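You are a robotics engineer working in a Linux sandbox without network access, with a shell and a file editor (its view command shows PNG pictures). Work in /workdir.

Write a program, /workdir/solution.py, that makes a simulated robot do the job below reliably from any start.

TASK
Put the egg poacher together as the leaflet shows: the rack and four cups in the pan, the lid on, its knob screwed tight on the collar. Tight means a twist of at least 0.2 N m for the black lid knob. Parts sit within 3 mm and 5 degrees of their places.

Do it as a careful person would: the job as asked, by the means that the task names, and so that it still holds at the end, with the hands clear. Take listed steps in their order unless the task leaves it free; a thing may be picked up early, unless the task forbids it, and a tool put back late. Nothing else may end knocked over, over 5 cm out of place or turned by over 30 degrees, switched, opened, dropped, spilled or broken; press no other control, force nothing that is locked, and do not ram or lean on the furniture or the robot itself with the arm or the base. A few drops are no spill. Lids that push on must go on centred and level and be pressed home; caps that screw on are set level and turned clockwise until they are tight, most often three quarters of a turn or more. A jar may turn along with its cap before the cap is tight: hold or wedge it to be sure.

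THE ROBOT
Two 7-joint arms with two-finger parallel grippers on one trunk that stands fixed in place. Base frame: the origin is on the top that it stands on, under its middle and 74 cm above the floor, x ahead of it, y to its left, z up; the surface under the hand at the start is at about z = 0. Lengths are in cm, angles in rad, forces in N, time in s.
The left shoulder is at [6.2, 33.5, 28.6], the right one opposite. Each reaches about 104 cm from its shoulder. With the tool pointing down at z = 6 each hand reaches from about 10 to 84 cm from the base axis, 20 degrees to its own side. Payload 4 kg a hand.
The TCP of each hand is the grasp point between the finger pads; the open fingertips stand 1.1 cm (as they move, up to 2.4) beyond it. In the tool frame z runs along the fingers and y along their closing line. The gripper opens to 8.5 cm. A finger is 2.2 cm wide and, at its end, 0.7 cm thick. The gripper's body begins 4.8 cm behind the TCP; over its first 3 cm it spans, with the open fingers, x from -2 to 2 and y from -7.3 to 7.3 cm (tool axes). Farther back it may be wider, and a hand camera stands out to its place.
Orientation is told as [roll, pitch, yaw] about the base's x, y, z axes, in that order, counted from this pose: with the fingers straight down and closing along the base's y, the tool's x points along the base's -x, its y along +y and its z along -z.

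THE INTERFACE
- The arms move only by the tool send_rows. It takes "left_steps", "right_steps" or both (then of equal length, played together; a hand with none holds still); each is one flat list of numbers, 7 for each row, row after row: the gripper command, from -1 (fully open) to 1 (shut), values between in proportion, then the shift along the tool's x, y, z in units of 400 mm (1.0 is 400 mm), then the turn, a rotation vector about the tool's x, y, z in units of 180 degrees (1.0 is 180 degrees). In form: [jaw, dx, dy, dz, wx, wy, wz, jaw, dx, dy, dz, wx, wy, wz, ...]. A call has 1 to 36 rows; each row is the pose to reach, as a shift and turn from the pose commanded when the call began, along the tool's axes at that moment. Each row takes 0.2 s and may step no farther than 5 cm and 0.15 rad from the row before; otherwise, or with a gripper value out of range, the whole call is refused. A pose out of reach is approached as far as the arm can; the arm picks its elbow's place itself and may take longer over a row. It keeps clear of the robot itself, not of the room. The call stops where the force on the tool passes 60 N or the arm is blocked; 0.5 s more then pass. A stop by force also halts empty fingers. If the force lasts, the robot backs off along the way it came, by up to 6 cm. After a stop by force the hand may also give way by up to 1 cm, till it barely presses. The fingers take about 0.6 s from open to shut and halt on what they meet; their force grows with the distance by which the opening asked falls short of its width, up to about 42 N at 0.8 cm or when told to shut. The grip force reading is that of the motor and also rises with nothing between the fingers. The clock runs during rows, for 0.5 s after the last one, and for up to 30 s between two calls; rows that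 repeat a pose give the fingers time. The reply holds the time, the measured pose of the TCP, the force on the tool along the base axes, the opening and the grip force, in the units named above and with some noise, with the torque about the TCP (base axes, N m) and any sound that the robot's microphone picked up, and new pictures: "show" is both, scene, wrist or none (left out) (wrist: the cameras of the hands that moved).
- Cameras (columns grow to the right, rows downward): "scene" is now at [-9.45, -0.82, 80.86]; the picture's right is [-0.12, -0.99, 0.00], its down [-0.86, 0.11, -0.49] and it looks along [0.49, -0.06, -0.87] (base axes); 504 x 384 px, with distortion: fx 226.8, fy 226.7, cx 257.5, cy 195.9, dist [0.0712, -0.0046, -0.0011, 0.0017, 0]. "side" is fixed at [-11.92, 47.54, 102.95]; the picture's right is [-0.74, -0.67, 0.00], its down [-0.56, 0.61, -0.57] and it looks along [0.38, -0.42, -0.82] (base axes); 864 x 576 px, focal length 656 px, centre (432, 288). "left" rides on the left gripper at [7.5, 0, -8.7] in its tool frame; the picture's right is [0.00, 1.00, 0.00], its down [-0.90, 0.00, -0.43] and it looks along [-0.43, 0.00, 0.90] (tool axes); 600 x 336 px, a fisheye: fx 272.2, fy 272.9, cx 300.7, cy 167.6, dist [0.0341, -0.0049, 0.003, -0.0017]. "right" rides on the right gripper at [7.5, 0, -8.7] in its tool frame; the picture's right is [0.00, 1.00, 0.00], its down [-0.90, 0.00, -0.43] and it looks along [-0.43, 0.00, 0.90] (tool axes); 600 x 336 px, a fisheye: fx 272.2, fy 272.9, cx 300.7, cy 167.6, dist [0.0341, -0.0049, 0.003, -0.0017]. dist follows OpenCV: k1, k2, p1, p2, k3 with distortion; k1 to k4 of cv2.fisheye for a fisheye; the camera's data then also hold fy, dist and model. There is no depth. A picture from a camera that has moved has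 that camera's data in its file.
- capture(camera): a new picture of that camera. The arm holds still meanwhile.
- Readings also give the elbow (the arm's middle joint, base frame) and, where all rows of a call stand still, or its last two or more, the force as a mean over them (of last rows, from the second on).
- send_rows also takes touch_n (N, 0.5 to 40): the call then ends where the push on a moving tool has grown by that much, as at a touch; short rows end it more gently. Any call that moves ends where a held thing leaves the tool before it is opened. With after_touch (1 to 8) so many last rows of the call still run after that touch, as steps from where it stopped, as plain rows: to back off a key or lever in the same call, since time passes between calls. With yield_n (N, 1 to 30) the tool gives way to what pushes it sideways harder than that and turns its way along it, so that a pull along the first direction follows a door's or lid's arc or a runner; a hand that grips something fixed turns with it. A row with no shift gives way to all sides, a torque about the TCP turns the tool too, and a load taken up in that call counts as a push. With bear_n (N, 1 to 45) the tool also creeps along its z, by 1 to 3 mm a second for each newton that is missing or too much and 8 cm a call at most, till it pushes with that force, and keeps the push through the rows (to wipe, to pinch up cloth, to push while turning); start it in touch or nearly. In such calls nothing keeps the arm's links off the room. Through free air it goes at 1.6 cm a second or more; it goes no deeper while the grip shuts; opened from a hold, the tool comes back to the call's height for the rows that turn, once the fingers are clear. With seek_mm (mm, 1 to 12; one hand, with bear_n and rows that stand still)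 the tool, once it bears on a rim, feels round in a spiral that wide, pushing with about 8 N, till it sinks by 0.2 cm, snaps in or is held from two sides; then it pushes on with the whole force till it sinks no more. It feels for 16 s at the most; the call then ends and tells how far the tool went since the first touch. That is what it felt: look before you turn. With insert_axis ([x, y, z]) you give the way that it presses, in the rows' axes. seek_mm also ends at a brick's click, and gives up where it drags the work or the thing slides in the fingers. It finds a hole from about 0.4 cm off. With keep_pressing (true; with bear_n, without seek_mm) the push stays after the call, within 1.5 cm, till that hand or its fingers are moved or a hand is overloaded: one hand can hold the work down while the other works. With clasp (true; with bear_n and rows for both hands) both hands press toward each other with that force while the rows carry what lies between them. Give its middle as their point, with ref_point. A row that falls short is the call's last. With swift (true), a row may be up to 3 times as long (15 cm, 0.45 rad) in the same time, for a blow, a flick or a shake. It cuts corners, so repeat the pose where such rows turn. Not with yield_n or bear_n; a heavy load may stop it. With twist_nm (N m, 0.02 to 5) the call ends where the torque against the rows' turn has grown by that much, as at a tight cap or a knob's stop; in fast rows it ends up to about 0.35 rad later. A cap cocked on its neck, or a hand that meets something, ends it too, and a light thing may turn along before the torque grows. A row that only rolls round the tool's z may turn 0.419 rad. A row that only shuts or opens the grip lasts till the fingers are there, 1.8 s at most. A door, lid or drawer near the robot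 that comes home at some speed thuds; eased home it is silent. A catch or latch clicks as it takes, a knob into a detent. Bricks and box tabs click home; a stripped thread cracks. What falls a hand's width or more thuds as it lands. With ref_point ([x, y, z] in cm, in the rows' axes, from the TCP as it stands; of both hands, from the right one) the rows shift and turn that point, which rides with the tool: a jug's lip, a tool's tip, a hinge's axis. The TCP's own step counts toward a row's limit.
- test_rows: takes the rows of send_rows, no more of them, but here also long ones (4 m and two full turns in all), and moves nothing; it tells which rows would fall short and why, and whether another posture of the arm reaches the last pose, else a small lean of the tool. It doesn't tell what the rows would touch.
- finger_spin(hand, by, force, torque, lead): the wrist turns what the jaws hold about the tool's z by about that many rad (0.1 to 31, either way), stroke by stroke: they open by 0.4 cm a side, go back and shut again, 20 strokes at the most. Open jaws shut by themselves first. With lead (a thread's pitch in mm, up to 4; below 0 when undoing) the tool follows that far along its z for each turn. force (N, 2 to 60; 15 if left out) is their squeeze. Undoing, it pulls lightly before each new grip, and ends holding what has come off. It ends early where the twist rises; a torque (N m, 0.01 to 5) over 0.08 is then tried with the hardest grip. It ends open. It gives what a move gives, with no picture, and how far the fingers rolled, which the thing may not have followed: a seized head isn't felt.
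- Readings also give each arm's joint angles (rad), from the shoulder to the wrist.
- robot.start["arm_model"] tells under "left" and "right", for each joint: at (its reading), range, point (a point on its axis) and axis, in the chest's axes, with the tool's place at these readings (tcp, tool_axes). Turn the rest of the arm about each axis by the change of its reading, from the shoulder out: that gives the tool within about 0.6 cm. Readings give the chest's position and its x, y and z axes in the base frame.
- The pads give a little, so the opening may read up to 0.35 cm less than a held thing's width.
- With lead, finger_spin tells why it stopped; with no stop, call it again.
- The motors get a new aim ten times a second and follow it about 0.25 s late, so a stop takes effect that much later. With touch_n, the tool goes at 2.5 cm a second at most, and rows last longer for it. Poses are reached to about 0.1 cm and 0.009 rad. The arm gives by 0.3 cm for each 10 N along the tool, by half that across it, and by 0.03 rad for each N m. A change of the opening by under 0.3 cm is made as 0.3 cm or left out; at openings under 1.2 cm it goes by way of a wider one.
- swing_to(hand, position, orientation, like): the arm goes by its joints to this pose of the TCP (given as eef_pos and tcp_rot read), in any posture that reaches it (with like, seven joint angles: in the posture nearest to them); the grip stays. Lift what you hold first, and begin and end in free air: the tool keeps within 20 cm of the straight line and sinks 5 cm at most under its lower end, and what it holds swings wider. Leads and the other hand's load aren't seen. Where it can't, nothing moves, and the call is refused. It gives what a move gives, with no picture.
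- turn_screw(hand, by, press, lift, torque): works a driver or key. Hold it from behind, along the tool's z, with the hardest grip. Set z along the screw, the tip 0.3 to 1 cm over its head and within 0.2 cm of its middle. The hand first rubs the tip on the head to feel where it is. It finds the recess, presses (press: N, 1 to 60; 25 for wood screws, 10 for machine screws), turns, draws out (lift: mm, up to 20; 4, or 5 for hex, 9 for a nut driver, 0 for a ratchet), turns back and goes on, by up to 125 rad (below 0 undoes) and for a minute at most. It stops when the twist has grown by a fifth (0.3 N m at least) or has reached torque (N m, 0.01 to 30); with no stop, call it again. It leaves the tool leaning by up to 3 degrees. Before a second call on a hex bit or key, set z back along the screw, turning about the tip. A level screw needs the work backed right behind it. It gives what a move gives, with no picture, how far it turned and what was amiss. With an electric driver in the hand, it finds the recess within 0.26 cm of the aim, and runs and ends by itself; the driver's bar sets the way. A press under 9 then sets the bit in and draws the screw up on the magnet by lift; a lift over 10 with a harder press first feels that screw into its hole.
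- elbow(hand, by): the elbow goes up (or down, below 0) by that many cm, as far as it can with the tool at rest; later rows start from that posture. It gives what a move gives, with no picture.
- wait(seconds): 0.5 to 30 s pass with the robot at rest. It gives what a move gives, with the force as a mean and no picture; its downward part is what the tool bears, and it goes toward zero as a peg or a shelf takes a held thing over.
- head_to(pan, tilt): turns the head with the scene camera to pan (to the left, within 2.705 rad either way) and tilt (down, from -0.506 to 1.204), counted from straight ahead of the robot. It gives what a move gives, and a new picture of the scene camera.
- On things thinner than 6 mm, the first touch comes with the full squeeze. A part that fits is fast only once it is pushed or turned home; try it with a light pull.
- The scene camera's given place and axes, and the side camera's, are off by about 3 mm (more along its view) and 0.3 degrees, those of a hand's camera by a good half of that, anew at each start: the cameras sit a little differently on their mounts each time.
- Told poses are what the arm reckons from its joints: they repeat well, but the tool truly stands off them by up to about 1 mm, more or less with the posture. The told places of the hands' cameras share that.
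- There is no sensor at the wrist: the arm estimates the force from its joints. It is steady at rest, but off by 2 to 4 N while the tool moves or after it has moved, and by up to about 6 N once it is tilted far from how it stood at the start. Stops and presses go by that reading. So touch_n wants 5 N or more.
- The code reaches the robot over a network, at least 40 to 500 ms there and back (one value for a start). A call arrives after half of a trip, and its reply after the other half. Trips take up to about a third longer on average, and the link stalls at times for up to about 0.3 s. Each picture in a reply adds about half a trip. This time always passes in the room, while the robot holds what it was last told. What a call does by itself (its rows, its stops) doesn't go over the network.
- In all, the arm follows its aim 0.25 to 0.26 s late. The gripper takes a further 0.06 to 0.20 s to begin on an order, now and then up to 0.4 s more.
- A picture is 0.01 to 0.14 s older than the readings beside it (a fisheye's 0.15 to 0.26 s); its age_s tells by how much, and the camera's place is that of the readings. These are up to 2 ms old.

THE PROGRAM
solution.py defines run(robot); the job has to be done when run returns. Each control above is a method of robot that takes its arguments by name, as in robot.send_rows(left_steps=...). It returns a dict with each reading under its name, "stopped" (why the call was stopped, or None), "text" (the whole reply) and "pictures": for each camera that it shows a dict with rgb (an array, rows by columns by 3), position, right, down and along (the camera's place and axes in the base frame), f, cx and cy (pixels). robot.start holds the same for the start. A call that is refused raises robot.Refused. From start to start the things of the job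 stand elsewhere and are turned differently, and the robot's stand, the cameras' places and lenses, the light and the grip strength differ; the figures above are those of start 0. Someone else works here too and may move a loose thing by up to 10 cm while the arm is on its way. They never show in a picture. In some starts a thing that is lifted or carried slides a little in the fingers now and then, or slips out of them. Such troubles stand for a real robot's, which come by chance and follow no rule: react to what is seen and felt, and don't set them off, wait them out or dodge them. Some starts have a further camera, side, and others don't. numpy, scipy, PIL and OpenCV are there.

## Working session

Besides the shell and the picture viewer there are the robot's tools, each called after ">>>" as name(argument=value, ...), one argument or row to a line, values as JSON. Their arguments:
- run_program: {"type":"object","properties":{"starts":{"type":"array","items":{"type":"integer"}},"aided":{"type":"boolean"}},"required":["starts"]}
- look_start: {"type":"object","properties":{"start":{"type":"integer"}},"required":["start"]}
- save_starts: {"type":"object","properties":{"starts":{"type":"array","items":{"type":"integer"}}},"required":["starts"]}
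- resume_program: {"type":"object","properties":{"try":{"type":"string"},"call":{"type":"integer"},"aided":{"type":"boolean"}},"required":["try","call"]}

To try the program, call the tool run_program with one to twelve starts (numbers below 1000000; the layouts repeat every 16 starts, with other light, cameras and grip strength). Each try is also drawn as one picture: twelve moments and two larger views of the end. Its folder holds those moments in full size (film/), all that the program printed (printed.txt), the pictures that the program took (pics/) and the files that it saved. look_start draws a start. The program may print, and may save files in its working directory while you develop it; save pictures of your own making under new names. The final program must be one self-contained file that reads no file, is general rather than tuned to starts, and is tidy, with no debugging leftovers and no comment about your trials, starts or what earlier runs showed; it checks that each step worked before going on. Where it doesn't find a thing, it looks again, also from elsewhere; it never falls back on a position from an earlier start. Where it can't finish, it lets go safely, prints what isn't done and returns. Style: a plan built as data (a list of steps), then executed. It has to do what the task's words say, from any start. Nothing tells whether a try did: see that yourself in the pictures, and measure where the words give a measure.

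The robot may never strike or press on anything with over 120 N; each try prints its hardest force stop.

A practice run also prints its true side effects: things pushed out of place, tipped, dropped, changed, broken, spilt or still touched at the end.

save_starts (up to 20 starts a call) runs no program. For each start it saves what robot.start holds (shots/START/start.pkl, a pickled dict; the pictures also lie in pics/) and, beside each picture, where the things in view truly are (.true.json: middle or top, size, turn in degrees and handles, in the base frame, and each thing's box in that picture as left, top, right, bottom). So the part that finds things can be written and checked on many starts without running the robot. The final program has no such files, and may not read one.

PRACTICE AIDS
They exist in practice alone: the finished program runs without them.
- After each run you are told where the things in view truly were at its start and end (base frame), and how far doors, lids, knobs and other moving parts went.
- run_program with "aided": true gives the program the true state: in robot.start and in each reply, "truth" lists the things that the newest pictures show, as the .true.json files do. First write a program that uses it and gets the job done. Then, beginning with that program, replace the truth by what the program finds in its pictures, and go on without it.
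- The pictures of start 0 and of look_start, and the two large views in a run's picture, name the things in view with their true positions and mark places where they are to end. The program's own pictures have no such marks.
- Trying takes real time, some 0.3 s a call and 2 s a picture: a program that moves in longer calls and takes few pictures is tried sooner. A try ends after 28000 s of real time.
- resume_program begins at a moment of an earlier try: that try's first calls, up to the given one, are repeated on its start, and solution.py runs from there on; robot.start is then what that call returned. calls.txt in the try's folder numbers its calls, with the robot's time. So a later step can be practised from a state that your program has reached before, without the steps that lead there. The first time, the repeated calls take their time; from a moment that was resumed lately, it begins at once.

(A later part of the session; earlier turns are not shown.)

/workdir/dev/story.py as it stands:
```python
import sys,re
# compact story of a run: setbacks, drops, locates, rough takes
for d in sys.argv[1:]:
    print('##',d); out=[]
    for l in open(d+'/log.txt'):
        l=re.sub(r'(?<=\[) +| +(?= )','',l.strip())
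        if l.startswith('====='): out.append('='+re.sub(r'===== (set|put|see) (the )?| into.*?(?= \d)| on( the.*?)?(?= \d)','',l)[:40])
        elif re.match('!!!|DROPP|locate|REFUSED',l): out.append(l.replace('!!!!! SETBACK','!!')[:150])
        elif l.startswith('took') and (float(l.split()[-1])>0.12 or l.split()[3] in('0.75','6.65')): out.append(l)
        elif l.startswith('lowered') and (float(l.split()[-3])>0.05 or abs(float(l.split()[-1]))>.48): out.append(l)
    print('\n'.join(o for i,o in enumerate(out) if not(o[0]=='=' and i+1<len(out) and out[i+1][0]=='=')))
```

```bash
cd /workdir/runs; python3 ../dev/story.py 018_start85 018_start86 018_start91 018_start92 018_start94; cat ../dev/w_cmp.py
```

```text
## 018_start85
=cup 1 70.3
!! it found no way there; nothing moved
REFUSED swing_to it found no way there; nothing moved (array([-1.49, 1.35, -0.62, 1.78, -0.73, 1.37, 2.67]), array([-0.99, 0.35, -0.34, 1.79, -0.17, 1
!! it found no way there; nothing moved
REFUSED swing_to it found no way there; nothing moved (array([-1.49, 1.35, -0.62, 1.78, -0.73, 1.37, 2.67]), array([-1.33, 1.02, -0.54, 1.78, -0.54, 1
!! it found no way there; nothing moved
REFUSED swing_to it found no way there; nothing moved (array([-1.19, 1.36, -0.62, 1.67, -0.54, 1.57, 2.54]), array([-1.33, 1.02, -0.54, 1.78, -0.54, 1
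!! the left hand fell short (stopped in row 4 (left hand): the arm was blocked (forearm on something outside); the commanded pose is now the measured 
=cup 3 177.7
!! the cup has been moved
took cup grip 6.65 reads 6.68 25.4 lean 0.15 tilt 0.00
DROPPING cup over [38.36 2.87 11.24]
!! the cup slipped out of the fingers
locate cup near [38.32 2.87 0. ] support 0.78 mid [35.26 5.53 5.78] tilt/yaw [40. 153.] true ([35.4, 5.5, 5.7], 38, 151.0)
locate cup near [38.87 9.48 0. ] support 0.76 mid [35.27 5.54 5.75] tilt/yaw [42. 150.] true ([35.4, 5.5, 5.7], 38, 151.0)
took cup grip 0.75 reads 0.67 27.7 lean 0.29 tilt 0.70
lowered [24. -3. 0.] tilt 0.00 short 1.34
locate cup near [24.01 -2.95 1.36] support 0.97 mid [23.82 -2.66 2.33] tilt/yaw [1. -122.] true ([23.8, -2.6, 2.3], 0, -121.0)
=cup 4 482.4
took cup grip 0.75 reads 0.88 27.4 lean 0.52 tilt 0.01
lowered [21. -3. 0.] tilt 0.00 short 0.72
locate cup near [21.05 -2.94 0.73] support 0.97 mid [21.4 -3.25 2.31] tilt/yaw [0. 147.] true ([21.4, -3.2, 2.3], 0, 148.0)
=collar 635.8
!! it found no way there; nothing moved
REFUSED swing_to it found no way there; nothing moved (array([1.34, 1.02, 0.02, 1.39, 1.42, 1.83, -2.47]), array([1.26, 0.72, -0.02, 1.4 , 0.02, 1.02,
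!! the left hand fell short (stopped in row 4 (left hand): the arm was blocked (hand on something outside); the commanded pose is now the measured one
=knob 705.0
DROPPING knob beside [44.99 -1.96 8.25]
!! the knob slipped out of the fingers
locate knob near [44.98 -1.89 0. ] support 1.00 mid [54.91 -10.37 1.39] tilt/yaw [177. -139.] true ([54.8, -10.3, 1.4], 180, -71.0)
!! no arm can get there
locate knob near [54.99 -10.34 2.79] support 0.97 mid [54.81 -10.34 1.32] tilt/yaw [179. 61.] true ([54.8, -10.3, 1.4], 180, -71.0)
!! no arm can get there
locate knob near [54.83 -10.35 2.72] support 0.97 mid [54.87 -10.34 1.37] tilt/yaw [177. 69.] true ([54.8, -10.3, 1.4], 180, -71.0)
!! no arm can get there
locate knob near [54.91 -10.39 2.77] support 0.99 mid [54.78 -10.38 1.4 ] tilt/yaw [177. -123.] true ([54.8, -10.3, 1.4], 180, -71.0)
!! no arm can get there
locate knob near [54.8 -10.46 2.79] support 0.98 mid [54.86 -10.35 1.37] tilt/yaw [177. -122.] true ([54.8, -10.3, 1.4], 180, -71.0)
!! no arm can get there
locate knob near [54.92 -10.33 2.77] support 0.99 mid [54.81 -10.41 1.43] tilt/yaw [175. 35.] true ([54.8, -10.3, 1.4], 180, -71.0)
!! no arm can get there
locate knob near [54.8 -10.52 2.83] support 0.98 mid [54.84 -10.35 1.4 ] tilt/yaw [177. 161.] true ([54.8, -10.3, 1.4], 180, -71.0)
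!! no arm can get there
locate knob near [54.9 -10.29 2.79] support 0.99 mid [54.79 -10.37 1.42] tilt/yaw [176. 132.] true ([54.8, -10.3, 1.4], 180, -71.0)
!! no arm can get there
locate knob near [54.76 -10.47 2.82] support 0.98 mid [54.84 -10.34 1.4 ] tilt/yaw [177. 157.] true ([54.8, -10.3, 1.4], 180, -71.0)
!! no arm can get there
locate knob near [54.93 -10.34 2.8 ] support 0.98 mid [54.79 -10.36 1.38] tilt/yaw [177. -57.] true ([54.8, -10.3, 1.4], 180, -71.0)
!! no arm can get there
locate knob near [54.85 -10.38 2.77] support 0.98 mid [54.87 -10.35 1.37] tilt/yaw [178. 155.] true ([54.8, -10.3, 1.4], 180, -71.0)
!! no arm can get there
====== let go and take the hands away 119
## 018_start86
=cup 1 69.2
!! it found no way there; nothing moved
REFUSED swing_to it found no way there; nothing moved (array([0.97, 1.33, 0.3 , 1.29, -2.57, 1.48, 2.6 ]), array([0.94, 0.84, 0.05, 1.09, -0.39, 1.08,
!! it found no way there; nothing moved
REFUSED swing_to it found no way there; nothing moved (array([0.97, 1.33, 0.3 , 1.29, -2.57, 1.48, 2.6 ]), array([0.94, 1.16, 0.17, 1.22, -1.81, 1.32,
!! it found no way there; nothing moved
REFUSED swing_to it found no way there; nothing moved (array([1.41, -0.13, 0.22, 2.17, -0.21, -0.34, -0.82]), array([0.94, 1.16, 0.17, 1.22, -1.81, 1.
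!! it found no way there; nothing moved
REFUSED swing_to it found no way there; nothing moved (array([1.35, 1.33, 0. , 1.23, 2.3 , 1.35, -2.71]), array([1.36, 0.84, 0.07, 1.54, 1.46, 0.79, -
!! it found no way there; nothing moved
REFUSED swing_to it found no way there; nothing moved (array([1.2 , 1.36, -0.29, 1.22, 2.51, 1.48, -2.57]), array([1.36, 0.84, 0.07, 1.54, 1.46, 0.79,
!! it found no way there; nothing moved
REFUSED swing_to it found no way there; nothing moved (array([1.2 , 1.36, -0.29, 1.22, 2.51, 1.48, -2.57]), array([1.26, 1.19, -0.17, 1.33, 2.16, 1.25
!! it found no way there; nothing moved
REFUSED swing_to it found no way there; nothing moved (array([1.23, 1.32, -0.3 , 1.38, 2.48, 1.59, -2.63]), array([1.26, 1.19, -0.17, 1.33, 2.16, 1.25
!! the right hand fell short (stopped in row 4 (right hand): the arm was blocked (hand on something outside); the commanded pose is now the measured o
=cup 3 209.7
took cup grip 6.65 reads 6.76 16.8 lean 0.29 tilt 0.00
!! the cup has been moved
DROPPING cup over [33.44 1.33 11.14]
!! the cup slipped out of the fingers
locate cup near [33.45 1.32 0. ] support 0.72 mid [31.87 0.78 5.83] tilt/yaw [37. 95.] true ([31.9, 0.7, 5.6], 35, 90.0)
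took cup grip 0.45 reads 0.43 22.8 lean 0.39 tilt 0.65
locate cup near [38.96 30.03 0.25] support 0.97 mid [39.09 29.91 2.35] tilt/yaw [1. 120.] true ([39.1, 29.9, 2.3], 0, 120.0)
=cup 4 481.2
took cup grip 6.65 reads 6.61 14.3 lean 0.00 tilt 0.00
=lid 572.0
DROPPING lid over [30.77 0.95 11.17]
!! the lid slipped out of the fingers
locate lid near [30.77 0.94 0. ] support 0.40 mid [26.17 0.51 7.17] tilt/yaw [21. 113.] true ([25.8, 0.3, 7.1], 25, -75.0)
locate lid near [35.48 4.33 0. ] support 0.33 mid [26.83 0.79 7.6 ] tilt/yaw [20. -130.] true ([25.8, 0.3, 7.1], 25, -75.0)
took lid grip 0.55 reads 0.55 24.2 lean 0.15 tilt 0.37
locate lid near [39.1 -33.03 -0.02] support 0.94 mid [38.61 -33.04 3.25] tilt/yaw [0. 18.] true ([38.5, -33.1, 3.3], 0, -102.0)
=collar 866.2
!! it found no way there; nothing moved
REFUSED swing_to it found no way there; nothing moved (array([-1.11, 1.35, -0.61, 1.81, -0.61, 1.43, 2.64]), array([0.52, 0.84, -0.5 , 1.55, -0.18, 1.
!! it found no way there; nothing moved
REFUSED swing_to it found no way there; nothing moved (array([-1.11, 1.35, -0.61, 1.81, -0.61, 1.43, 2.64]), array([-0.57, 1.18, -0.58, 1.72, -0.46, 1
!! it found no way there; nothing moved
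REFUSED swing_to it found no way there; nothing moved (array([-0.9 , 1.24, -0.29, 1.82, -0.78, 1.63, 2.87]), array([-0.6 , 1.06, -0.63, 1.75, -0.51, 1
!! the left hand fell short (stopped in row 4 (left hand): the arm was blocked (forearm on something outside); the commanded pose is now the measured 
=knob 929.6
DROPPING knob beside [38.3 -6.23 7.98]
!! the knob slipped out of the fingers
locate knob near [38.27 -6.24 0. ] support 0.54 mid [41.36 -5.83 1.44] tilt/yaw [2. 157.] true ([41.1, -5.4, 1.6], 68, -5.0)
locate knob near [3. -3.5 0. ] support 0.00 mid [11.8 5.78 1.69] tilt/yaw [19. 143.] true ([41.1, -5.4, 1.6], 68, -5.0)
locate knob near [5.5 2.5 0. ] support 0.00 mid [-3.5 0.44 1.46] tilt/yaw [3. -47.] true ([41.1, -5.4, 1.6], 68, -5.0)
locate knob near [35.48 4.62 4.9 ] support 0.51 mid [41.14 -5.45 1.58] tilt/yaw [67. -137.] true ([41.1, -5.4, 1.6], 68, -5.0)
!! no arm can get there
!! the knob is not where it was
locate knob near [41.42 -5.85 0. ] support 0.45 mid [41.78 -3.42 2.28] tilt/yaw [64. 15.] true ([41.1, -5.4, 1.6], 68, -5.0)
locate knob near [3. -3.5 0. ] support 0.00 mid [-2.69 0.39 1.73] tilt/yaw [24. 6.] true ([41.1, -5.4, 1.6], 68, -5.0)
locate knob near [5.5 2.5 0. ] support 0.00 mid [-2.02 0.71 1.76] tilt/yaw [27. 28.] true None
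locate knob near [35.38 4.53 4.9 ] support 0.42 mid [35.82 3.99 12.54] tilt/yaw [28. -173.] true ([41.1, -5.4, 1.6], 68, -5.0)
!! the right hand fell short (out of reach)
locate knob near [42.41 -4.52 1.68] support 0.62 mid [41.2 -5.42 1.59] tilt/yaw [66. -104.] true ([41.1, -5.4, 1.6], 68, -5.0)
locate knob near [3. -3.5 0. ] support 0.11 mid [-3.28 0.02 2.12] tilt/yaw [131. 145.] true ([41.1, -5.4, 1.6], 68, -5.0)
locate knob near [5.5 2.5 0. ] support 0.00 mid [-4.23 -0.01 1.69] tilt/yaw [58. -177.] true ([41.1, -5.4, 1.6], 68, -5.0)
locate knob near [35.27 4.27 4.9 ] support 0.57 mid [39.91 4.51 9.05] tilt/yaw [15. -0.] true ([41.1, -5.4, 1.6], 68, -5.0)
locate knob near [8.5 -38.5 0. ] support 0.00 mid [11.54 -35.67 1.79] tilt/yaw [43. -90.] true ([41.1, -5.4, 1.6], 68, -5.0)
locate knob near [60. -17.5 0. ] support 0.00 mid [61.5 -9.65 1.68] tilt/yaw [84. 86.] true ([41.1, -5.4, 1.6], 68, -5.0)
!! the fingers met something above the knob
locate knob near [40.54 -4.32 1.02] support 0.41 mid [41.09 -4.31 2.33] tilt/yaw [60. -176.] true ([41.1, -5.4, 1.6], 68, -5.0)
locate knob near [3. -3.5 0. ] support 0.00 mid [-2.58 0.43 1.75] tilt/yaw [27. 7.] true ([41.1, -5.4, 1.6], 68, -5.0)
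locate knob near [5.5 2.5 0. ] support 0.00 mid [-2.1 0.77 1.77] tilt/yaw [30. -41.] true None
locate knob near [35.26 4.29 4.9 ] support 0.46 mid [42.32 -4.63 2.16] tilt/yaw [85. 51.] true ([41.1, -5.4, 1.6], 68, -5.0)
!! the fingers met something above the knob
locate knob near [43.33 -5.58 2.04] support 0.47 mid [45.57 2.92 4. ] tilt/yaw [59. 108.] true ([41.1, -5.4, 1.6], 68, -5.0)
locate knob near [3. -3.5 0. ] support 0.48 mid [1.7 -3.91 1.73] tilt/yaw [54. -53.] true ([41.1, -5.4, 1.6], 68, -5.0)
locate knob near [5. 2.5 0. ] support 0.00 mid [-3.32 -0.85 1.41] tilt/yaw [0. -21.] true ([41.1, -5.4, 1.6], 68, -5.0)
locate knob near [35.02 4.64 4.9 ] support 0.47 mid [38.03 6.8 9.17] tilt/yaw [30. 49.] true ([41.1, -5.4, 1.6], 68, -5.0)
!! no arm can get there
locate knob near [2.13 -4.97 0.91] support 0.89 mid [-0.28 -0.47 2.11] tilt/yaw [133. 26.] true ([41.1, -5.4, 1.6], 68, -5.0)
!! no arm can get there
locate knob near [-0.02 0.51 3.07] support 0.41 mid [0.57 0.96 1.72] tilt/yaw [55. 50.] true ([41.1, -5.4, 1.6], 68, -5.0)
locate knob near [3. -3.5 0. ] support 0.47 mid [1.74 -3.88 1.72] tilt/yaw [55. -136.] true ([41.1, -5.4, 1.6], 68, -5.0)
locate knob near [5. 2.5 0. ] support 0.29 mid [1.66 3.76 1.57] tilt/yaw [67. 89.] true ([41.1, -5.4, 1.6], 68, -5.0)
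locate knob near [35.03 4.64 4.9 ] support 0.40 mid [38.09 6.64 9.16] tilt/yaw [27. -60.] true ([41.1, -5.4, 1.6], 68, -5.0)
locate knob near [8.5 -38.5 0. ] support 0.28 mid [11.94 -37.95 2.11] tilt/yaw [122. -127.] true ([41.1, -5.4, 1.6], 68, -5.0)
locate knob near [41.5 -6. 0. ] support 0.67 mid [41.19 -5.45 1.62] tilt/yaw [64. 82.] true ([41.1, -5.4, 1.6], 68, -5.0)
took knob grip 3.55 reads 3.6 25.4 lean 0.62 tilt 1.12
locate knob near [38.98 -20.94 0.43] support 0.96 mid [39.45 -22.54 1.82] tilt/yaw [97. -147.] true ([39.4, -22.5, 1.8], 96, -147.0)
took knob grip 3.55 reads 3.57 26.1 lean 0.75 tilt 1.69
!! it found no way there; nothing moved
REFUSED swing_to it found no way there; nothing moved (array([-0.22, 0.79, 0.01, 1.77, -0.65, 1.38, 2.74]), array([-0.22, 0.65, 0.04, 1.91, -0.67, 1.1
locate knob near [39.08 -20.99 0.11] support 0.99 mid [39.07 -21.01 1.42] tilt/yaw [1. 137.] true ([39.0, -21.1, 1.4], 0, -36.0)
====== let go and take the hands away 256
## 018_start91
=rack 35.9
!! the rack has been moved
=cup 2 134.2
!! it found no way there; nothing moved
REFUSED swing_to it found no way there; nothing moved (array([-0.52, 1.36, -0.62, 1.72, -0.66, 1.46, 2.6 ]), array([1.3 , 0.56, -0.3 , 1.42, -0.18, 1.
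!! it found no way there; nothing moved
REFUSED swing_to it found no way there; nothing moved (array([-0.52, 1.36, -0.62, 1.72, -0.66, 1.46, 2.6 ]), array([0.09, 1.09, -0.52, 1.61, -0.5 , 1.
!! it found no way there; nothing moved
REFUSED swing_to it found no way there; nothing moved (array([-0.55, 1.35, -0.61, 1.82, -0.65, 1.4 , 2.66]), array([0.08, 1.08, -0.52, 1.62, -0.5 , 1.
!! the left hand fell short (stopped in row 4 (left hand): the arm was blocked (forearm on something outside); the commanded pose is now the measured 
=cup 3 201.3
took cup grip 6.65 reads 6.77 17.7 lean 0.30 tilt 0.00
!! the cup slipped out of the fingers
locate cup near [37.93 3.06 0. ] support 0.93 mid [37.61 4.73 2.32] tilt/yaw [1. 125.] true ([37.6, 4.8, 2.3], 0, 126.0)
=cup 4 352.3
DROPPING cup over [35.89 -9.41 11.2 ]
!! the cup slipped out of the fingers
locate cup near [35.88 -9.39 0. ] support 0.82 mid [32.93 -8.02 7.66] tilt/yaw [9. 178.] true ([32.9, -8.0, 7.6], 9, 177.0)
took cup grip 6.65 reads 6.62 13.6 lean 0.09 tilt 0.15
locate cup near [36.06 15.06 0.06] support 0.98 mid [35.98 14.91 2.3 ] tilt/yaw [0. -122.] true ([36.0, 15.0, 2.3], 0, -121.0)
lowered [26.7 -11.81 2.1 ] tilt 0.00 short 3.81
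!! the cup came to rest +3.8 cm off its seat's height
lowered [26.7 -11.82 2.1 ] tilt 0.00 short 3.41
!! the cup came to rest +3.4 cm off its seat's height
lowered [36. 15. 0.] tilt 0.00 short 1.03
locate cup near [35.98 14.99 1.03] support 0.98 mid [36.06 14.89 2.31] tilt/yaw [0. 180.] true ([36.1, 14.9, 2.3], 0, 180.0)
=collar 701.9
!! it found no way there; nothing moved
REFUSED swing_to it found no way there; nothing moved (array([1.52, 1.25, 0. , 1.53, 1.68, 1.72, -2.77]), array([0.78, 0.68, 0.06, 1.72, 0.74, 1.62, -
!! the right hand fell short (stopped in row 4 (right hand): the arm was blocked (hand on something outside); the commanded pose is now the measured o
=knob 762.4
DROPPING knob beside [33.39 -26.38 7.91]
!! the knob slipped out of the fingers
locate knob near [33.35 -26.34 0. ] support 0.49 mid [31.98 -27.23 3.77] tilt/yaw [100. 176.] true ([48.2, -34.1, 1.8], 96, -91.0)
locate knob near [47.5 -34. 0. ] support 0.94 mid [48.25 -34.2 1.81] tilt/yaw [96. 65.] true ([48.2, -34.1, 1.8], 96, -91.0)
!! no arm can get there
locate knob near [46.86 -34.25 1.96] support 0.94 mid [48.31 -34.18 1.82] tilt/yaw [97. 89.] true ([48.2, -34.1, 1.8], 96, -91.0)
!! no arm can get there
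locate knob near [46.92 -34.23 1.99] support 0.96 mid [48.25 -34.19 1.8 ] tilt/yaw [96. -85.] true ([48.2, -34.1, 1.8], 96, -91.0)
!! no arm can get there
locate knob near [46.86 -34.22 1.95] support 0.96 mid [48.32 -34.15 1.79] tilt/yaw [95. -117.] true ([48.2, -34.1, 1.8], 96, -91.0)
!! no arm can get there
locate knob near [46.93 -34.19 1.91] support 0.97 mid [48.27 -34.2 1.81] tilt/yaw [96. 84.] true ([48.2, -34.1, 1.8], 96, -91.0)
!! no arm can get there
locate knob near [46.88 -34.22 1.96] support 0.94 mid [48.29 -34.18 1.83] tilt/yaw [97. 91.] true ([48.2, -34.1, 1.8], 96, -91.0)
!! no arm can get there
locate knob near [46.9 -34.22 2. ] support 0.94 mid [48.31 -34.16 1.82] tilt/yaw [97. 94.] true ([48.2, -34.1, 1.8], 96, -91.0)
< truncated lines 190-249 >
... it found no way there; nothing moved (array([1.46, 0.86, -0.03, 1.73, 1.35, 1.08, -2.52]), array([-0.09, 0.09, -0.05, 1.94, -0.7 , 1.
lowered [36.84 -15. 1.08] tilt 1.22 short 0.08
locate knob near [36.93 -14.98 1.16] support 0.99 mid [38.15 -14.89 1.56] tilt/yaw [71. 79.] true ([38.1, -15.0, 1.6], 70, -23.0)
took knob grip 3.55 reads 3.59 32.4 lean 0.47 tilt 1.23
locate knob near [39.05 -15.14 0.06] support 0.99 mid [38.93 -14.96 1.4 ] tilt/yaw [0. -112.] true ([38.9, -15.1, 1.4], 0, -2.0)
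====== let go and take the hands away 136
## 018_start94
=rack 33.2
DROPPING rack over [39.15 -16.1 10.49]
!! the rack slipped out of the fingers
locate rack near [39.17 -16.08 0. ] support 0.91 mid [39.2 -16.04 7. ] tilt/yaw [0. 76.] true ([39.2, -16.0, 7.0], 0, -105.0)
locate rack near [35.96 18.08 0.01] support 1.00 mid [36. 18.13 1.4 ] tilt/yaw [0. -90.] true ([36.0, 18.2, 1.4], 0, -91.0)
!! the rack slipped out of the fingers
locate rack near [36.06 18.1 0. ] support 1.00 mid [35.84 18.11 1.4 ] tilt/yaw [0. 91.] true ([35.7, 18.1, 1.4], 0, -90.0)
!! the rack slipped out of the fingers
locate rack near [35.76 18.09 0. ] support 1.00 mid [36.02 18.83 1.4 ] tilt/yaw [0. 88.] true ([35.9, 18.8, 1.4], 0, -93.0)
=cup 2 380.8
!! it found no way there; nothing moved
REFUSED swing_to it found no way there; nothing moved (array([-0.11, 1.53, -0.86, 2.06, -1.83, 0.93, -2.66]), array([0.8 , 0.68, -0.38, 1.55, -0.64, 1
!! the right hand fell short (stopped in row 4 (right hand): the arm was blocked (hand on something outside); the commanded pose is now the measured o
!! the cup slipped out of the fingers
locate cup near [32.77 20.6 0. ] support 0.98 mid [31.9 20.72 2.34] tilt/yaw [1. 2.] true ([31.9, 20.7, 2.3], 0, -2.0)
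=cup 3 507.3
DROPPING cup over [39.05 -21.91 11.27]
!! the cup slipped out of the fingers
locate cup near [39.03 -21.87 0. ] support 0.41 mid [43.02 -25.34 7.33] tilt/yaw [24. 120.] true ([42.6, -25.2, 6.6], 34, 26.0)
took cup grip 6.65 reads 6.75 29.2 lean 0.25 tilt 0.42
lowered [27. 3. 0.] tilt 0.00 short 1.47
locate cup near [27.02 3.03 1.47] support 0.97 mid [27.79 2.11 2.36] tilt/yaw [2. 133.] true ([27.7, 2.2, 2.3], 0, 133.0)
=collar 880.0
!! it found no way there; nothing moved
REFUSED swing_to it found no way there; nothing moved (array([0.06, 1.37, -0.62, 1.59, -0.69, 1.51, 2.54]), array([-0.17, 0.93, -0.73, 1.97, -0.5 , 1.
!! the right hand fell short (stopped in row 4 (right hand): the arm was blocked (forearm on something outside); the commanded pose is now the measure
!! the lid is not where it was
lowered [38.32 -22.29 9.3 ] tilt 0.00 short 2.09
=knob 938.9
DROPPING knob beside [50.64 -26.58 8.02]
!! the knob slipped out of the fingers
locate knob near [50.62 -26.57 0. ] support 0.83 mid [50.11 -27.4 1.56] tilt/yaw [70. 20.] true ([50.1, -27.3, 1.6], 68, -158.0)
!! the right hand fell short (stopped in row 1 (right hand): the force on the tool passed its limit at 60 N (the readings are from after the stop); th
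locate knob near [50.38 -26.11 1.09] support 0.76 mid [50.11 -27.37 1.61] tilt/yaw [64. -135.] true ([50.1, -27.3, 1.6], 68, -158.0)
!! the right hand fell short (out of reach)
locate knob near [50.41 -26.15 1.01] support 0.78 mid [50.07 -27.4 1.56] tilt/yaw [68. -161.] true ([50.1, -27.3, 1.6], 68, -158.0)
locate knob near [38.12 -22.44 4.9 ] support 0.52 mid [44.74 -20.23 9.33] tilt/yaw [46. -25.] true ([50.1, -27.3, 1.6], 68, -158.0)
!! the right hand fell short (out of reach)
locate knob near [50.35 -26.12 1.04] support 0.68 mid [50.12 -27.39 1.62] tilt/yaw [64. 4.] true ([50.1, -27.3, 1.6], 68, -158.0)
locate knob near [38.38 -22.2 4.9 ] support 0.52 mid [42.87 -22.2 9.13] tilt/yaw [23. 107.] true ([50.1, -27.3, 1.6], 68, -158.0)
locate knob near [5.5 -0.5 0. ] support 0.45 mid [2.4 3.73 2. ] tilt/yaw [147. -12.] true None
locate knob near [59.5 -41. 0. ] support 0.08 mid [55.83 -39.14 1.69] tilt/yaw [87. -84.] true ([50.1, -27.3, 1.6], 68, -158.0)
!! the right hand fell short (stopped in row 1 (right hand): the arm was blocked (hand on something outside); the commanded pose is now the measured o
locate knob near [50.4 -26.16 1.01] support 0.58 mid [50.15 -27.45 1.56] tilt/yaw [70. -9.] true ([50.1, -27.3, 1.6], 68, -158.0)
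locate knob near [27. -24. 0.] support 0.66 mid [27.87 -20.25 4.32] tilt/yaw [71. -71.] true ([50.1, -27.3, 1.6], 68, -158.0)
locate knob near [4.5 3. 0. ] support 0.00 mid [-2.99 -0.43 1.44] tilt/yaw [2. 5.] true ([50.1, -27.3, 1.6], 68, -158.0)
!! the fingers met something above the knob
locate knob near [26.57 -20.02 3.87] support 0.49 mid [35.46 -22.3 9.97] tilt/yaw [36. 19.] true ([50.1, -27.3, 1.6], 68, -158.0)
locate knob near [4.5 3. 0. ] support 0.62 mid [-0.68 0.52 1.76] tilt/yaw [50. 81.] true None
!! no arm can get there
locate knob near [-0.49 1.57 0.85] support 0.78 mid [0.51 0.83 2.12] tilt/yaw [131. -9.] true None
locate knob near [27. -24. 0.] support 0.29 mid [37.52 -28.59 13.21] tilt/yaw [98. 180.] true ([50.1, -27.3, 1.6], 68, -158.0)
!! no arm can get there
locate knob near [0.39 -0.22 3.04] support 0.15 mid [2.05 -0.01 1.94] tilt/yaw [152. 162.] true None
locate knob near [27. -24. 0.] support 0.45 mid [35.85 -23.19 9.47] tilt/yaw [38. 29.] true ([50.1, -27.3, 1.6], 68, -158.0)
locate knob near [4.5 3. 0. ] support 0.11 mid [-1.47 -0.24 1.72] tilt/yaw [55. 2.] true ([50.1, -27.3, 1.6], 68, -158.0)
locate knob near [39.19 -22.19 4.9 ] support 0.57 mid [50.17 -27.67 1.66] tilt/yaw [81. -130.] true ([50.1, -27.3, 1.6], 68, -158.0)
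locate knob near [59.5 -41. 0. ] support 0.06 mid [55.66 -37.22 1.69] tilt/yaw [88. -86.] true ([50.1, -27.3, 1.6], 68, -158.0)
!! the right hand fell short (stopped in row 1 (right hand): the force on the tool passed its limit at 62 N (the readings are from after the stop); th
locate knob near [51.34 -28.42 1.45] support 0.67 mid [50.14 -27.44 1.57] tilt/yaw [67. -3.] true ([50.1, -27.3, 1.6], 68, -158.0)
locate knob near [27. -24. 0.] support 0.68 mid [27.83 -20.18 4.43] tilt/yaw [70. 69.] true ([50.1, -27.3, 1.6], 68, -158.0)
!! the fingers met something above the knob
locate knob near [26.55 -19.87 3.96] support 0.71 mid [27.93 -19.53 4.27] tilt/yaw [87. -101.] true ([50.1, -27.3, 1.6], 68, -158.0)
!! the fingers met something above the knob
locate knob near [26.57 -19.19 4.21] support 0.44 mid [34.1 -14.53 1.85] tilt/yaw [58. -146.] true ([50.1, -27.3, 1.6], 68, -158.0)
locate knob near [4.5 3. 0. ] support 0.00 mid [-3.07 -1.15 1.55] tilt/yaw [69. -50.] true None
locate knob near [39.36 -22.47 4.9 ] support 0.52 mid [44.96 -21.9 9.19] tilt/yaw [37. 125.] true ([50.1, -27.3, 1.6], 68, -158.0)
!! the fingers did not close on the knob
====== let go and take the hands away 234


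# ======== dev wrapper: beliefs against the truth (logging only)
JOB = []
_init2 = Job.__init__
def init2(self, robot):
    _init2(self, robot); JOB.append(self)
Job.__init__ = init2
def compare(what, part, extra=""):
    p = true_of(JOB[0].rig, part.kind, part.pose)
    if p is None:
        log("   ", what, part.kind.name, part.pose.at, "NOT IN TRUTH", extra); return
    REC[-1]["tags"].append((what, part.kind.name, p.at, p.yaw))
    log("   ", what, part.kind.name, "true", p.at, "belief-true", part.pose.at - p.at, "yaw", round(float(np.degrees(wrap(part.pose.yaw - p.yaw))), 1),
        "tilt", round(float(np.degrees(part.pose.tilt)), 1), "/", p.t["tilt"], extra)
FITS = []
def logged(f):
    def g(*a, **k):
        r = f(*a, **k); FITS.append(f"({r.shown:.2f} {r.support:.2f} {r.doubt:.2f})"); return r
    return g
fit_standing, fit_free = logged(fit_standing), logged(fit_free)
def watch(cls, name, pick):
    f = getattr(cls, name)
    def g(self, *a, **k):
        FITS.clear(); part = pick(*a)
        before = part.pose.at
        try:
            return f(self, *a, **k)
        finally:
            compare(name, part, f"moved {part.pose.at - before} fits " + " ".join(FITS))
    setattr(cls, name, g)
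watch(Layout, "track", lambda part, *a: part)
watch(Layout, "confirm", lambda part, *a: part)
watch(Job, "gauge", lambda hand: hand.load.part)
def watch_found(name):
    f = getattr(Layout, name)
    def g(self, *a):
        old = list(self.parts); f(self, *a)
        log("   ", name, [(p.kind.name, p.pose.at.round(1).tolist()) for p in self.parts if p not in old], "lacking", [k.name for k in self.lacking()])
    setattr(Layout, name, g)
watch_found("discover")
_locate = Quest.near
def locate(quest, place):
    self, part = quest.layout, quest.part
    f = _locate(quest, place); mid = f.pose.place([part.kind.top / 2 * UP])[0]
    T = [t for r in REC[-3:] for t in r["truth"] or () if t["name"].split()[-1] == part.kind.name and ("poach" in t["name"] or " lid " in t["name"])]
    t = min(T, key=lambda t: np.linalg.norm(t["centre"] - mid)) if T else None
    REC[-1]["tags"].append(("locate", part.kind.name, place, [(p.kind.name, p.pose.at, p.pose.axes, p.state, p is part) for p in self.parts]))
    log("    locate", part.kind.name, "near", place, "support %.2f" % f.support, "mid", mid, "tilt/yaw", np.degrees([f.pose.tilt, f.pose.yaw]).round(), "true", t and (t["centre"], t["tilt"], t["yaw"]))
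    return f
Quest.near = locate
_take = Job.take
def take(self, ways):
    h = _take(self, ways); log("    took", h.load.part.kind.name, "grip", h.load.grip.width, "reads", h.width, h.reading("grasp_force"), "lean %.2f" % (np.pi - h.pose.tilt), "tilt %.2f" % h.load.part.pose.tilt); return h
Job.take = take
_lower = Job.lower
def lower(self, hand, target):
    s = _lower(self, hand, target); log("    lowered", target.at, "tilt %.2f" % target.tilt, "short %.2f" % s); return s
Job.lower = lower
```

```bash
cd /workdir/runs; grep -n "DROPPING knob" 018_start94/log.txt; awk '/DROPPING knob/{f=1} f' 018_start94/log.txt | cut -c1-230 | head -60; cat ../dev/t43.py; cat ../dev/t45.py
```

```text
434:    DROPPING knob beside [ 50.64 -26.58   8.02]
    DROPPING knob beside [ 50.64 -26.58   8.02]
506 963.9 send_ r 1  [50.27, -29.2, 9.01] [-0.008, 1.197, -1.73] w 5.15 0.0 F [1.4, -2.5, 1.8] Mz 0.35  
!!!!! SETBACK the knob slipped out of the fingers
507 965.3 send_ r 4  [50.25, -29.21, 18.84] [-0.007, 1.194, -1.731] w 5.15 0.0 F [0.2, 1.0, 1.8] Mz 0.06  
508 978.5 swing r 0.04  [47.25, -32.38, 20.69] [0.0, -0.302, 1.049] w 5.15 0.1 F [0.8, 0.4, -0.7] Mz 0.05  
509 979.7 send_ r 1  [47.25, -32.38, 20.69] [0.0, -0.302, 1.049] w 8.51 0.0 F [0.8, 0.3, -0.6] Mz 0.04  
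512 986.1 swing r 0.01  [52.11, -26.55, 21.94] [-0.002, 0.002, 3.14] w 8.51 0.1 F [-0.3, 2.3, 0.1] Mz 0.01  
515 992.6 swing r 0.04  [47.24, -20.7, 20.69] [0.0, -0.302, -1.052] w 8.51 0.1 F [0.4, -0.7, -0.6] Mz 0.29  
    track lid true [ 38.1  -22.     4.95] belief-true [-0.03 -0.07 -0.05] yaw 0.0 tilt 0.0 / 0 moved [-0.25  0.22  0.  ] fits (1.00 0.80 0.02)
    locate knob near [ 50.62 -26.57   0.  ] support 0.83 mid [ 50.11 -27.4    1.56] tilt/yaw [70. 20.] true ([50.1, -27.3, 1.6], 68, -158.0)
518 1022.0 swing r 0.02  [49.81, -28.76, 16.91] [0.047, 0.901, -1.729] w 8.51 0.0 F [0.6, -0.5, 0.9] Mz 0.29  
519 1023.1 send_ r 1  [49.8, -28.75, 16.91] [0.047, 0.901, -1.729] w 5.25 0.1 F [0.6, -0.6, 1.0] Mz 0.28  
520 1024.3 send_ r 3  [49.83, -28.64, 9.36] [0.025, 0.914, -1.752] w 5.28 2.0 F [3.8, 1.2, 28.7] Mz 0.42  
521 1025.1 send_ r 1  [49.83, -28.61, 9.33] [0.017, 0.908, -1.752] w 5.31 2.9 F [6.7, 0.5, 51.2] Mz 0.4  
522 1026.0 send_ r 1  [49.72, -28.6, 9.13] [0.002, 0.925, -1.756] w 5.25 0.1 F [2.4, -2.4, 1.5] Mz 0.1 stopped in row 1 (right hand): the force on the tool passed its limit at 60 N (the reading 
!!!!! SETBACK the right hand fell short (stopped in row 1 (right hand): the force on the tool passed its limit at 60 N (the readings are from after the stop); the commanded pose is now the measured one)
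523 1027.2 send_ r 3  [49.61, -28.56, 17.57] [0.026, 0.92, -1.738] w 5.25 0.0 F [0.6, -0.9, 1.1] Mz 0.13  
524 1038.8 swing r 0.01  [51.1, -27.37, 21.91] [-0.002, 0.0, 2.099] w 5.25 0.1 F [-0.9, 1.3, -0.4] Mz -0.06  
525 1039.9 send_ r 1  [51.1, -27.38, 21.9] [-0.002, 0.0, 2.091] w 8.51 0.0 F [-0.4, 0.8, 0.4] Mz -0.02  
528 1047.9 swing r 0.01  [51.17, -24.81, 21.9] [0.002, 0.002, -2.093] w 8.51 0.1 F [0.0, 0.7, 0.2] Mz 0.05  
531 1054.1 swing r 0.01  [43.71, -26.12, 20.69] [-0.002, -0.3, 0.004] w 8.51 0.0 F [-0.7, 0.6, -1.3] Mz 0.07  
    track lid true [ 38.   -22.     4.95] belief-true [-0.07 -0.06 -0.05] yaw 0.0 tilt 0.0 / 0 moved [-0.14  0.    0.  ] fits (0.87 0.82 0.02)
    locate knob near [ 50.38 -26.11   1.09] support 0.76 mid [ 50.11 -27.37   1.61] tilt/yaw [  64. -135.] true ([50.1, -27.3, 1.6], 68, -158.0)
534 1075.5 swing r 0.0  [30.36, -32.84, 67.35] [-0.002, 0.641, 3.14] w 8.51 0.1 F [0.6, 0.8, 0.6] Mz -0.17  
543 1096.8 swing r 0.0  [49.57, -28.8, 17.52] [-0.371, -0.836, 1.731] w 8.51 0.0 F [1.1, 1.5, 0.4] Mz 0.07  
544 1097.9 send_ r 1  [49.56, -28.78, 17.51] [-0.371, -0.836, 1.731] w 5.25 0.1 F [1.1, 1.4, 0.4] Mz 0.08  
545 1099.3 send_ r 3  [48.0, -28.38, 9.42] [-0.358, -0.846, 1.726] w 5.57 2.6 F [-2.6, 0.7, 17.1] Mz 0.27  
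546 1100.1 send_ r 1  [48.04, -28.34, 9.38] [-0.344, -0.843, 1.719] w 5.63 4.1 F [-4.1, 0.8, 33.2] Mz 0.48  
547 1100.8 send_ r 1  [48.08, -28.38, 9.42] [-0.352, -0.841, 1.719] w 5.7 5.1 F [-7.8, 4.9, 45.2] Mz 0.15  
!!!!! SETBACK the right hand fell short (out of reach)
548 1101.8 send_ r 1  [48.58, -28.37, 9.32] [-0.356, -0.831, 1.71] w 7.17 0.9 F [2.2, 6.8, 41.2] Mz -0.07  
549 1103.0 send_ r 3  [48.1, -28.9, 16.39] [-0.403, -0.81, 1.736] w 6.88 0.1 F [0.7, 0.8, 0.4] Mz -0.02  
550 1103.8 send_ r 1  [48.63, -28.4, 18.02] [-0.354, -0.838, 1.708] w 6.88 0.0 F [-0.7, -0.7, 2.0] Mz -0.1  
551 1107.8 swing r 0.01  [51.91, -26.11, 21.95] [-0.002, -0.004, -3.138] w 6.88 0.0 F [-0.9, 0.7, 0.6] Mz 0.11  
552 1108.7 send_ r 1  [51.87, -26.2, 21.94] [-0.002, -0.004, -3.138] w 8.51 0.1 F [-0.2, 0.8, -1.0] Mz 0.11  
555 1115.3 swing r 0.01  [47.04, -20.28, 20.67] [0.002, -0.302, -1.051] w 8.51 0.0 F [-0.8, -0.3, -1.4] Mz 0.29  
558 1126.2 swing r 0.02  [47.0, -31.99, 20.66] [-0.004, -0.298, 1.051] w 8.51 0.1 F [0.3, 0.1, -0.5] Mz 0.07  
    track lid true [ 38.2  -22.3    4.95] belief-true [-0.08 -0.14 -0.05] yaw 0.0 tilt 0.0 / 0 moved [ 0.19 -0.38  0.  ] fits (0.83 0.84 0.02)
    locate knob near [ 50.41 -26.15   1.01] support 0.78 mid [ 50.07 -27.4    1.56] tilt/yaw [  68. -161.] true ([50.1, -27.3, 1.6], 68, -158.0)
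561 1146.6 swing r 0.01  [30.32, -32.88, 67.36] [-0.005, 0.642, 3.136] w 8.51 0.1 F [-1.0, 1.0, 0.1] Mz -0.03  
570 1155.1 swing r 0.02  [44.85, -22.42, 20.62] [0.002, -0.298, -3.138] w 8.51 0.0 F [0.0, 2.0, -1.7] Mz 0.32  
573 1161.0 swing r 0.07  [34.76, -16.61, 20.7] [0.0, -0.302, -1.049] w 8.51 0.0 F [-0.2, -1.0, 0.1] Mz 0.21  
576 1171.2 swing r 0.27  [34.77, -28.21, 20.64] [-0.002, -0.299, 1.047] w 8.51 0.1 F [-0.8, 0.2, -0.3] Mz 0.17  
    track lid true [ 38.2  -22.3    4.95] belief-true [-0.05 -0.1  -0.05] yaw 0.0 tilt 0.0 / 0 moved [0.03 0.04 0.  ] fits (1.00 0.81 0.02)
    locate knob near [ 38.12 -22.44   4.9 ] support 0.52 mid [ 44.74 -20.23   9.33] tilt/yaw [ 46. -25.] true ([50.1, -27.3, 1.6], 68, -158.0)
579 1199.1 swing r 0.01  [49.81, -28.68, 17.03] [0.03, -0.869, 1.332] w 8.51 0.0 F [0.9, 0.1, 0.3] Mz 0.15  
580 1200.2 send_ r 1  [49.81, -28.68, 17.01] [0.03, -0.869, 1.332] w 5.25 0.0 F [0.9, 0.1, 0.4] Mz 0.15  
581 1201.4 send_ r 3  [50.01, -28.65, 9.23] [0.052, -0.885, 1.312] w 5.31 2.5 F [2.7, -0.1, 24.0] Mz 0.19  
582 1202.2 send_ r 1  [50.04, -28.63, 9.21] [0.054, -0.878, 1.312] w 5.41 5.0 F [3.6, 2.9, 44.9] Mz -0.07  
583 1203.0 send_ r 1  [49.97, -28.62, 9.21] [0.047, -0.888, 1.32] w 5.38 4.4 F [8.9, 0.1, 56.9] Mz 0.35  
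!!!!! SETBACK the right hand fell short (out of reach)
584 1204.5 send_ r 1  [49.84, -29.02, 7.36] [0.035, -0.838, 1.304] w 6.94 3.4 F [5.6, 1.6, 24.0] Mz -0.16  
585 1206.0 send_ r 4  [49.23, -29.11, 16.33] [-0.023, -0.841, 1.358] w 6.66 0.1 F [0.8, 0.6, -0.1] Mz -0.04  
586 1206.8 send_ r 1  [49.84, -29.05, 17.25] [0.04, -0.838, 1.3] w 6.66 0.1 F [0.7, 0.1, 0.3] Mz 0.27  
587 1212.2 swing r 0.02  [51.11, -24.81, 21.95] [-0.002, 0.002, -2.093] w 6.66 0.1 F [0.1, 3.6, -0.3] Mz 0.15  
588 1213.2 send_ r 1  [51.11, -24.82, 21.94] [-0.002, 0.002, -2.095] w 8.51 0.0 F [0.2, 3.6, -0.2] Mz 0.15  
591 1218.3 swing r 0.04  [44.53, -22.8, 20.67] [0.0, -0.3, -0.522] w 8.51 0.0 F [0.0, 2.3, -1.1] Mz 0.02  
594 1229.4 swing r 0.02  [50.35, -32.81, 20.65] [-0.002, -0.302, 1.569] w 8.51 0.0 F [1.9, 0.4, 0.6] Mz 0.12  
    track lid true [ 38.4  -22.     4.95] belief-true [-0.02 -0.2  -0.05] yaw 0.0 tilt 0.0 / 0 moved [0.23 0.21 0.  ] fits (0.88 0.89 0.02)
    locate knob near [ 50.35 -26.12   1.04] support 0.68 mid [ 50.12 -27.39   1.62] tilt/yaw [64.  4.] true ([50.1, -27.3, 1.6], 68, -158.0)
# routing benchmark: collect problems
from L import *
import L
from fake import Fake
P=[]
def grab(space,a,b,sway,tag): P.append((tag,space.arm.side,space.carried,space.room,space.robot,space.posts,space.floor,a,b,sway,space.arm.s))
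def crew(run):
    R=records(run); st=R[-1]['state']; F=Fake(dict(R[0]['state'],pictures={})); J=Job(F); J.rig.state.update({k:v for k,v in st.items()})
    T=[dict(t,kind=t['name'].split()[-1]) for r in R[:4] for t in r['truth']]
    J.layout=Layout(true_room(T)); pan=[t for t in T if t['name']=='poacher pan'][0]
    J.layout.parts=[Part(KINDS['pan'],Pose(np.array([*pan['centre'][:2],0.])),PLACED),Part(KINDS['lid'],Pose(np.array([*pan['centre'][:2],4.9])),PLACED)]
    return J
def problem(J,hand,goal,partner=None):
    space=J.space(hand,hand.balls(),partner=J.other(hand).posture[None] if partner is None else partner); space.floor,space.posts=KINDS['lid'].top+1.5,space.posts+[0,0,1.2,.5]
    return space,hand.posture,goal
if __name__=='__main__':
    J=crew('017_start75'); sp,a,b=problem(J,J.hands[0],PARKED); print(a,sp.slack(np.array([a,b]))); t=time.time(); print(sp.route(a,b),time.time()-t)
    J=crew('017_start72')
    for h,at,rot in ((J.hands[0],[35.68,-.13,19.59],[0,0,-2.749]),(J.hands[1],[26.57,2.75,19.74],[.005,-.799,-.265])):
        q=h.posture[None]; g=Pose(np.array(at),Rotation.from_euler('xyz',rot).as_matrix()@TOOL_DOWN); s=h.pose
        for k in np.linspace(0,1,10): q=h.arm.follow(q,Pose(s.at+k*(g.at-s.at),turn(k*s.turn_to(g))@s.axes))[0]
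        J.rig.state[h.side+'_joint angles']=q[0]
    for h in J.hands:
        sp,a,b=problem(J,h,PARKED); print(a,sp.slack(np.array([a,b]))); t=time.time(); print(sp.route(a,b),time.time()-t)
# what is chosen for toppled knobs / collars near the pan
from t43 import *
J=crew('017_start75'); pan=J.layout.parts[0]; pan.pose=Pose(np.array([30.3,-15.6,0]),spin(-np.pi/2)); J.layout.parts[1].pose=Pose(np.array([30.3,-15.6,4.9]))
for h in SIDES: J.rig.state[h+'_joint angles']=PARKED
def show(kind,mid,tilt,az,attempt):
    p=Part(KINDS[kind],Pose(np.zeros(3)),STRAY); J.layout.parts[2:]=[p]
    p.pose=J.layout.resting(p,np.array([[*mid,0.]]),turn(tilt*heading(az+np.pi/2))[None])[0]
    t0=time.time(); W=sorted(J.choose(p,p.kind.rough_grips,attempt,J.onto_mat),key=lambda w:w.cost)
    if not W: print(kind,mid,tilt,az,'NONE'); return
    w=W[0]; g=p.pose@w.load.grasp; T,c=J.onto_mat(w.load); l=J.set_down_ways(w.hand,w.load,T,c)[0]; b=moved(hand_balls(w.load.grip.opening),g)
    print(kind,mid,'tilt %.2f az %.1f att %d:'%(tilt,az,attempt),w.hand.side,'grip',w.load.grip.width,'cost %.1f lean %.2f clear %.2f low %.2f -> tilt %.2f lean %.2f'%(w.cost,np.pi-g.tilt,clearance(b,J.layout.posts([p])),bottom(b),T[l.index].tilt,np.pi-(T[l.index]@w.load.grasp).tilt),'%.0fs'%(time.time()-t0))
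for att in (1,2):
    for az in np.arange(8)*np.pi/4: show('knob',(43,-17.3),1.17,az,att)
show('knob',(43,-17.3),1.67,1.5,2); show('knob',(43,-17.3),0.01,1.5,2); show('knob',(43,-17.3),3.14,1.5,2)
for mid in ((43.5,-17.3),(21,8),(45,-40),(20,-45)): show('collar',mid,3.13,1,1)
show('collar',(21,8),1.57,1,1)
```

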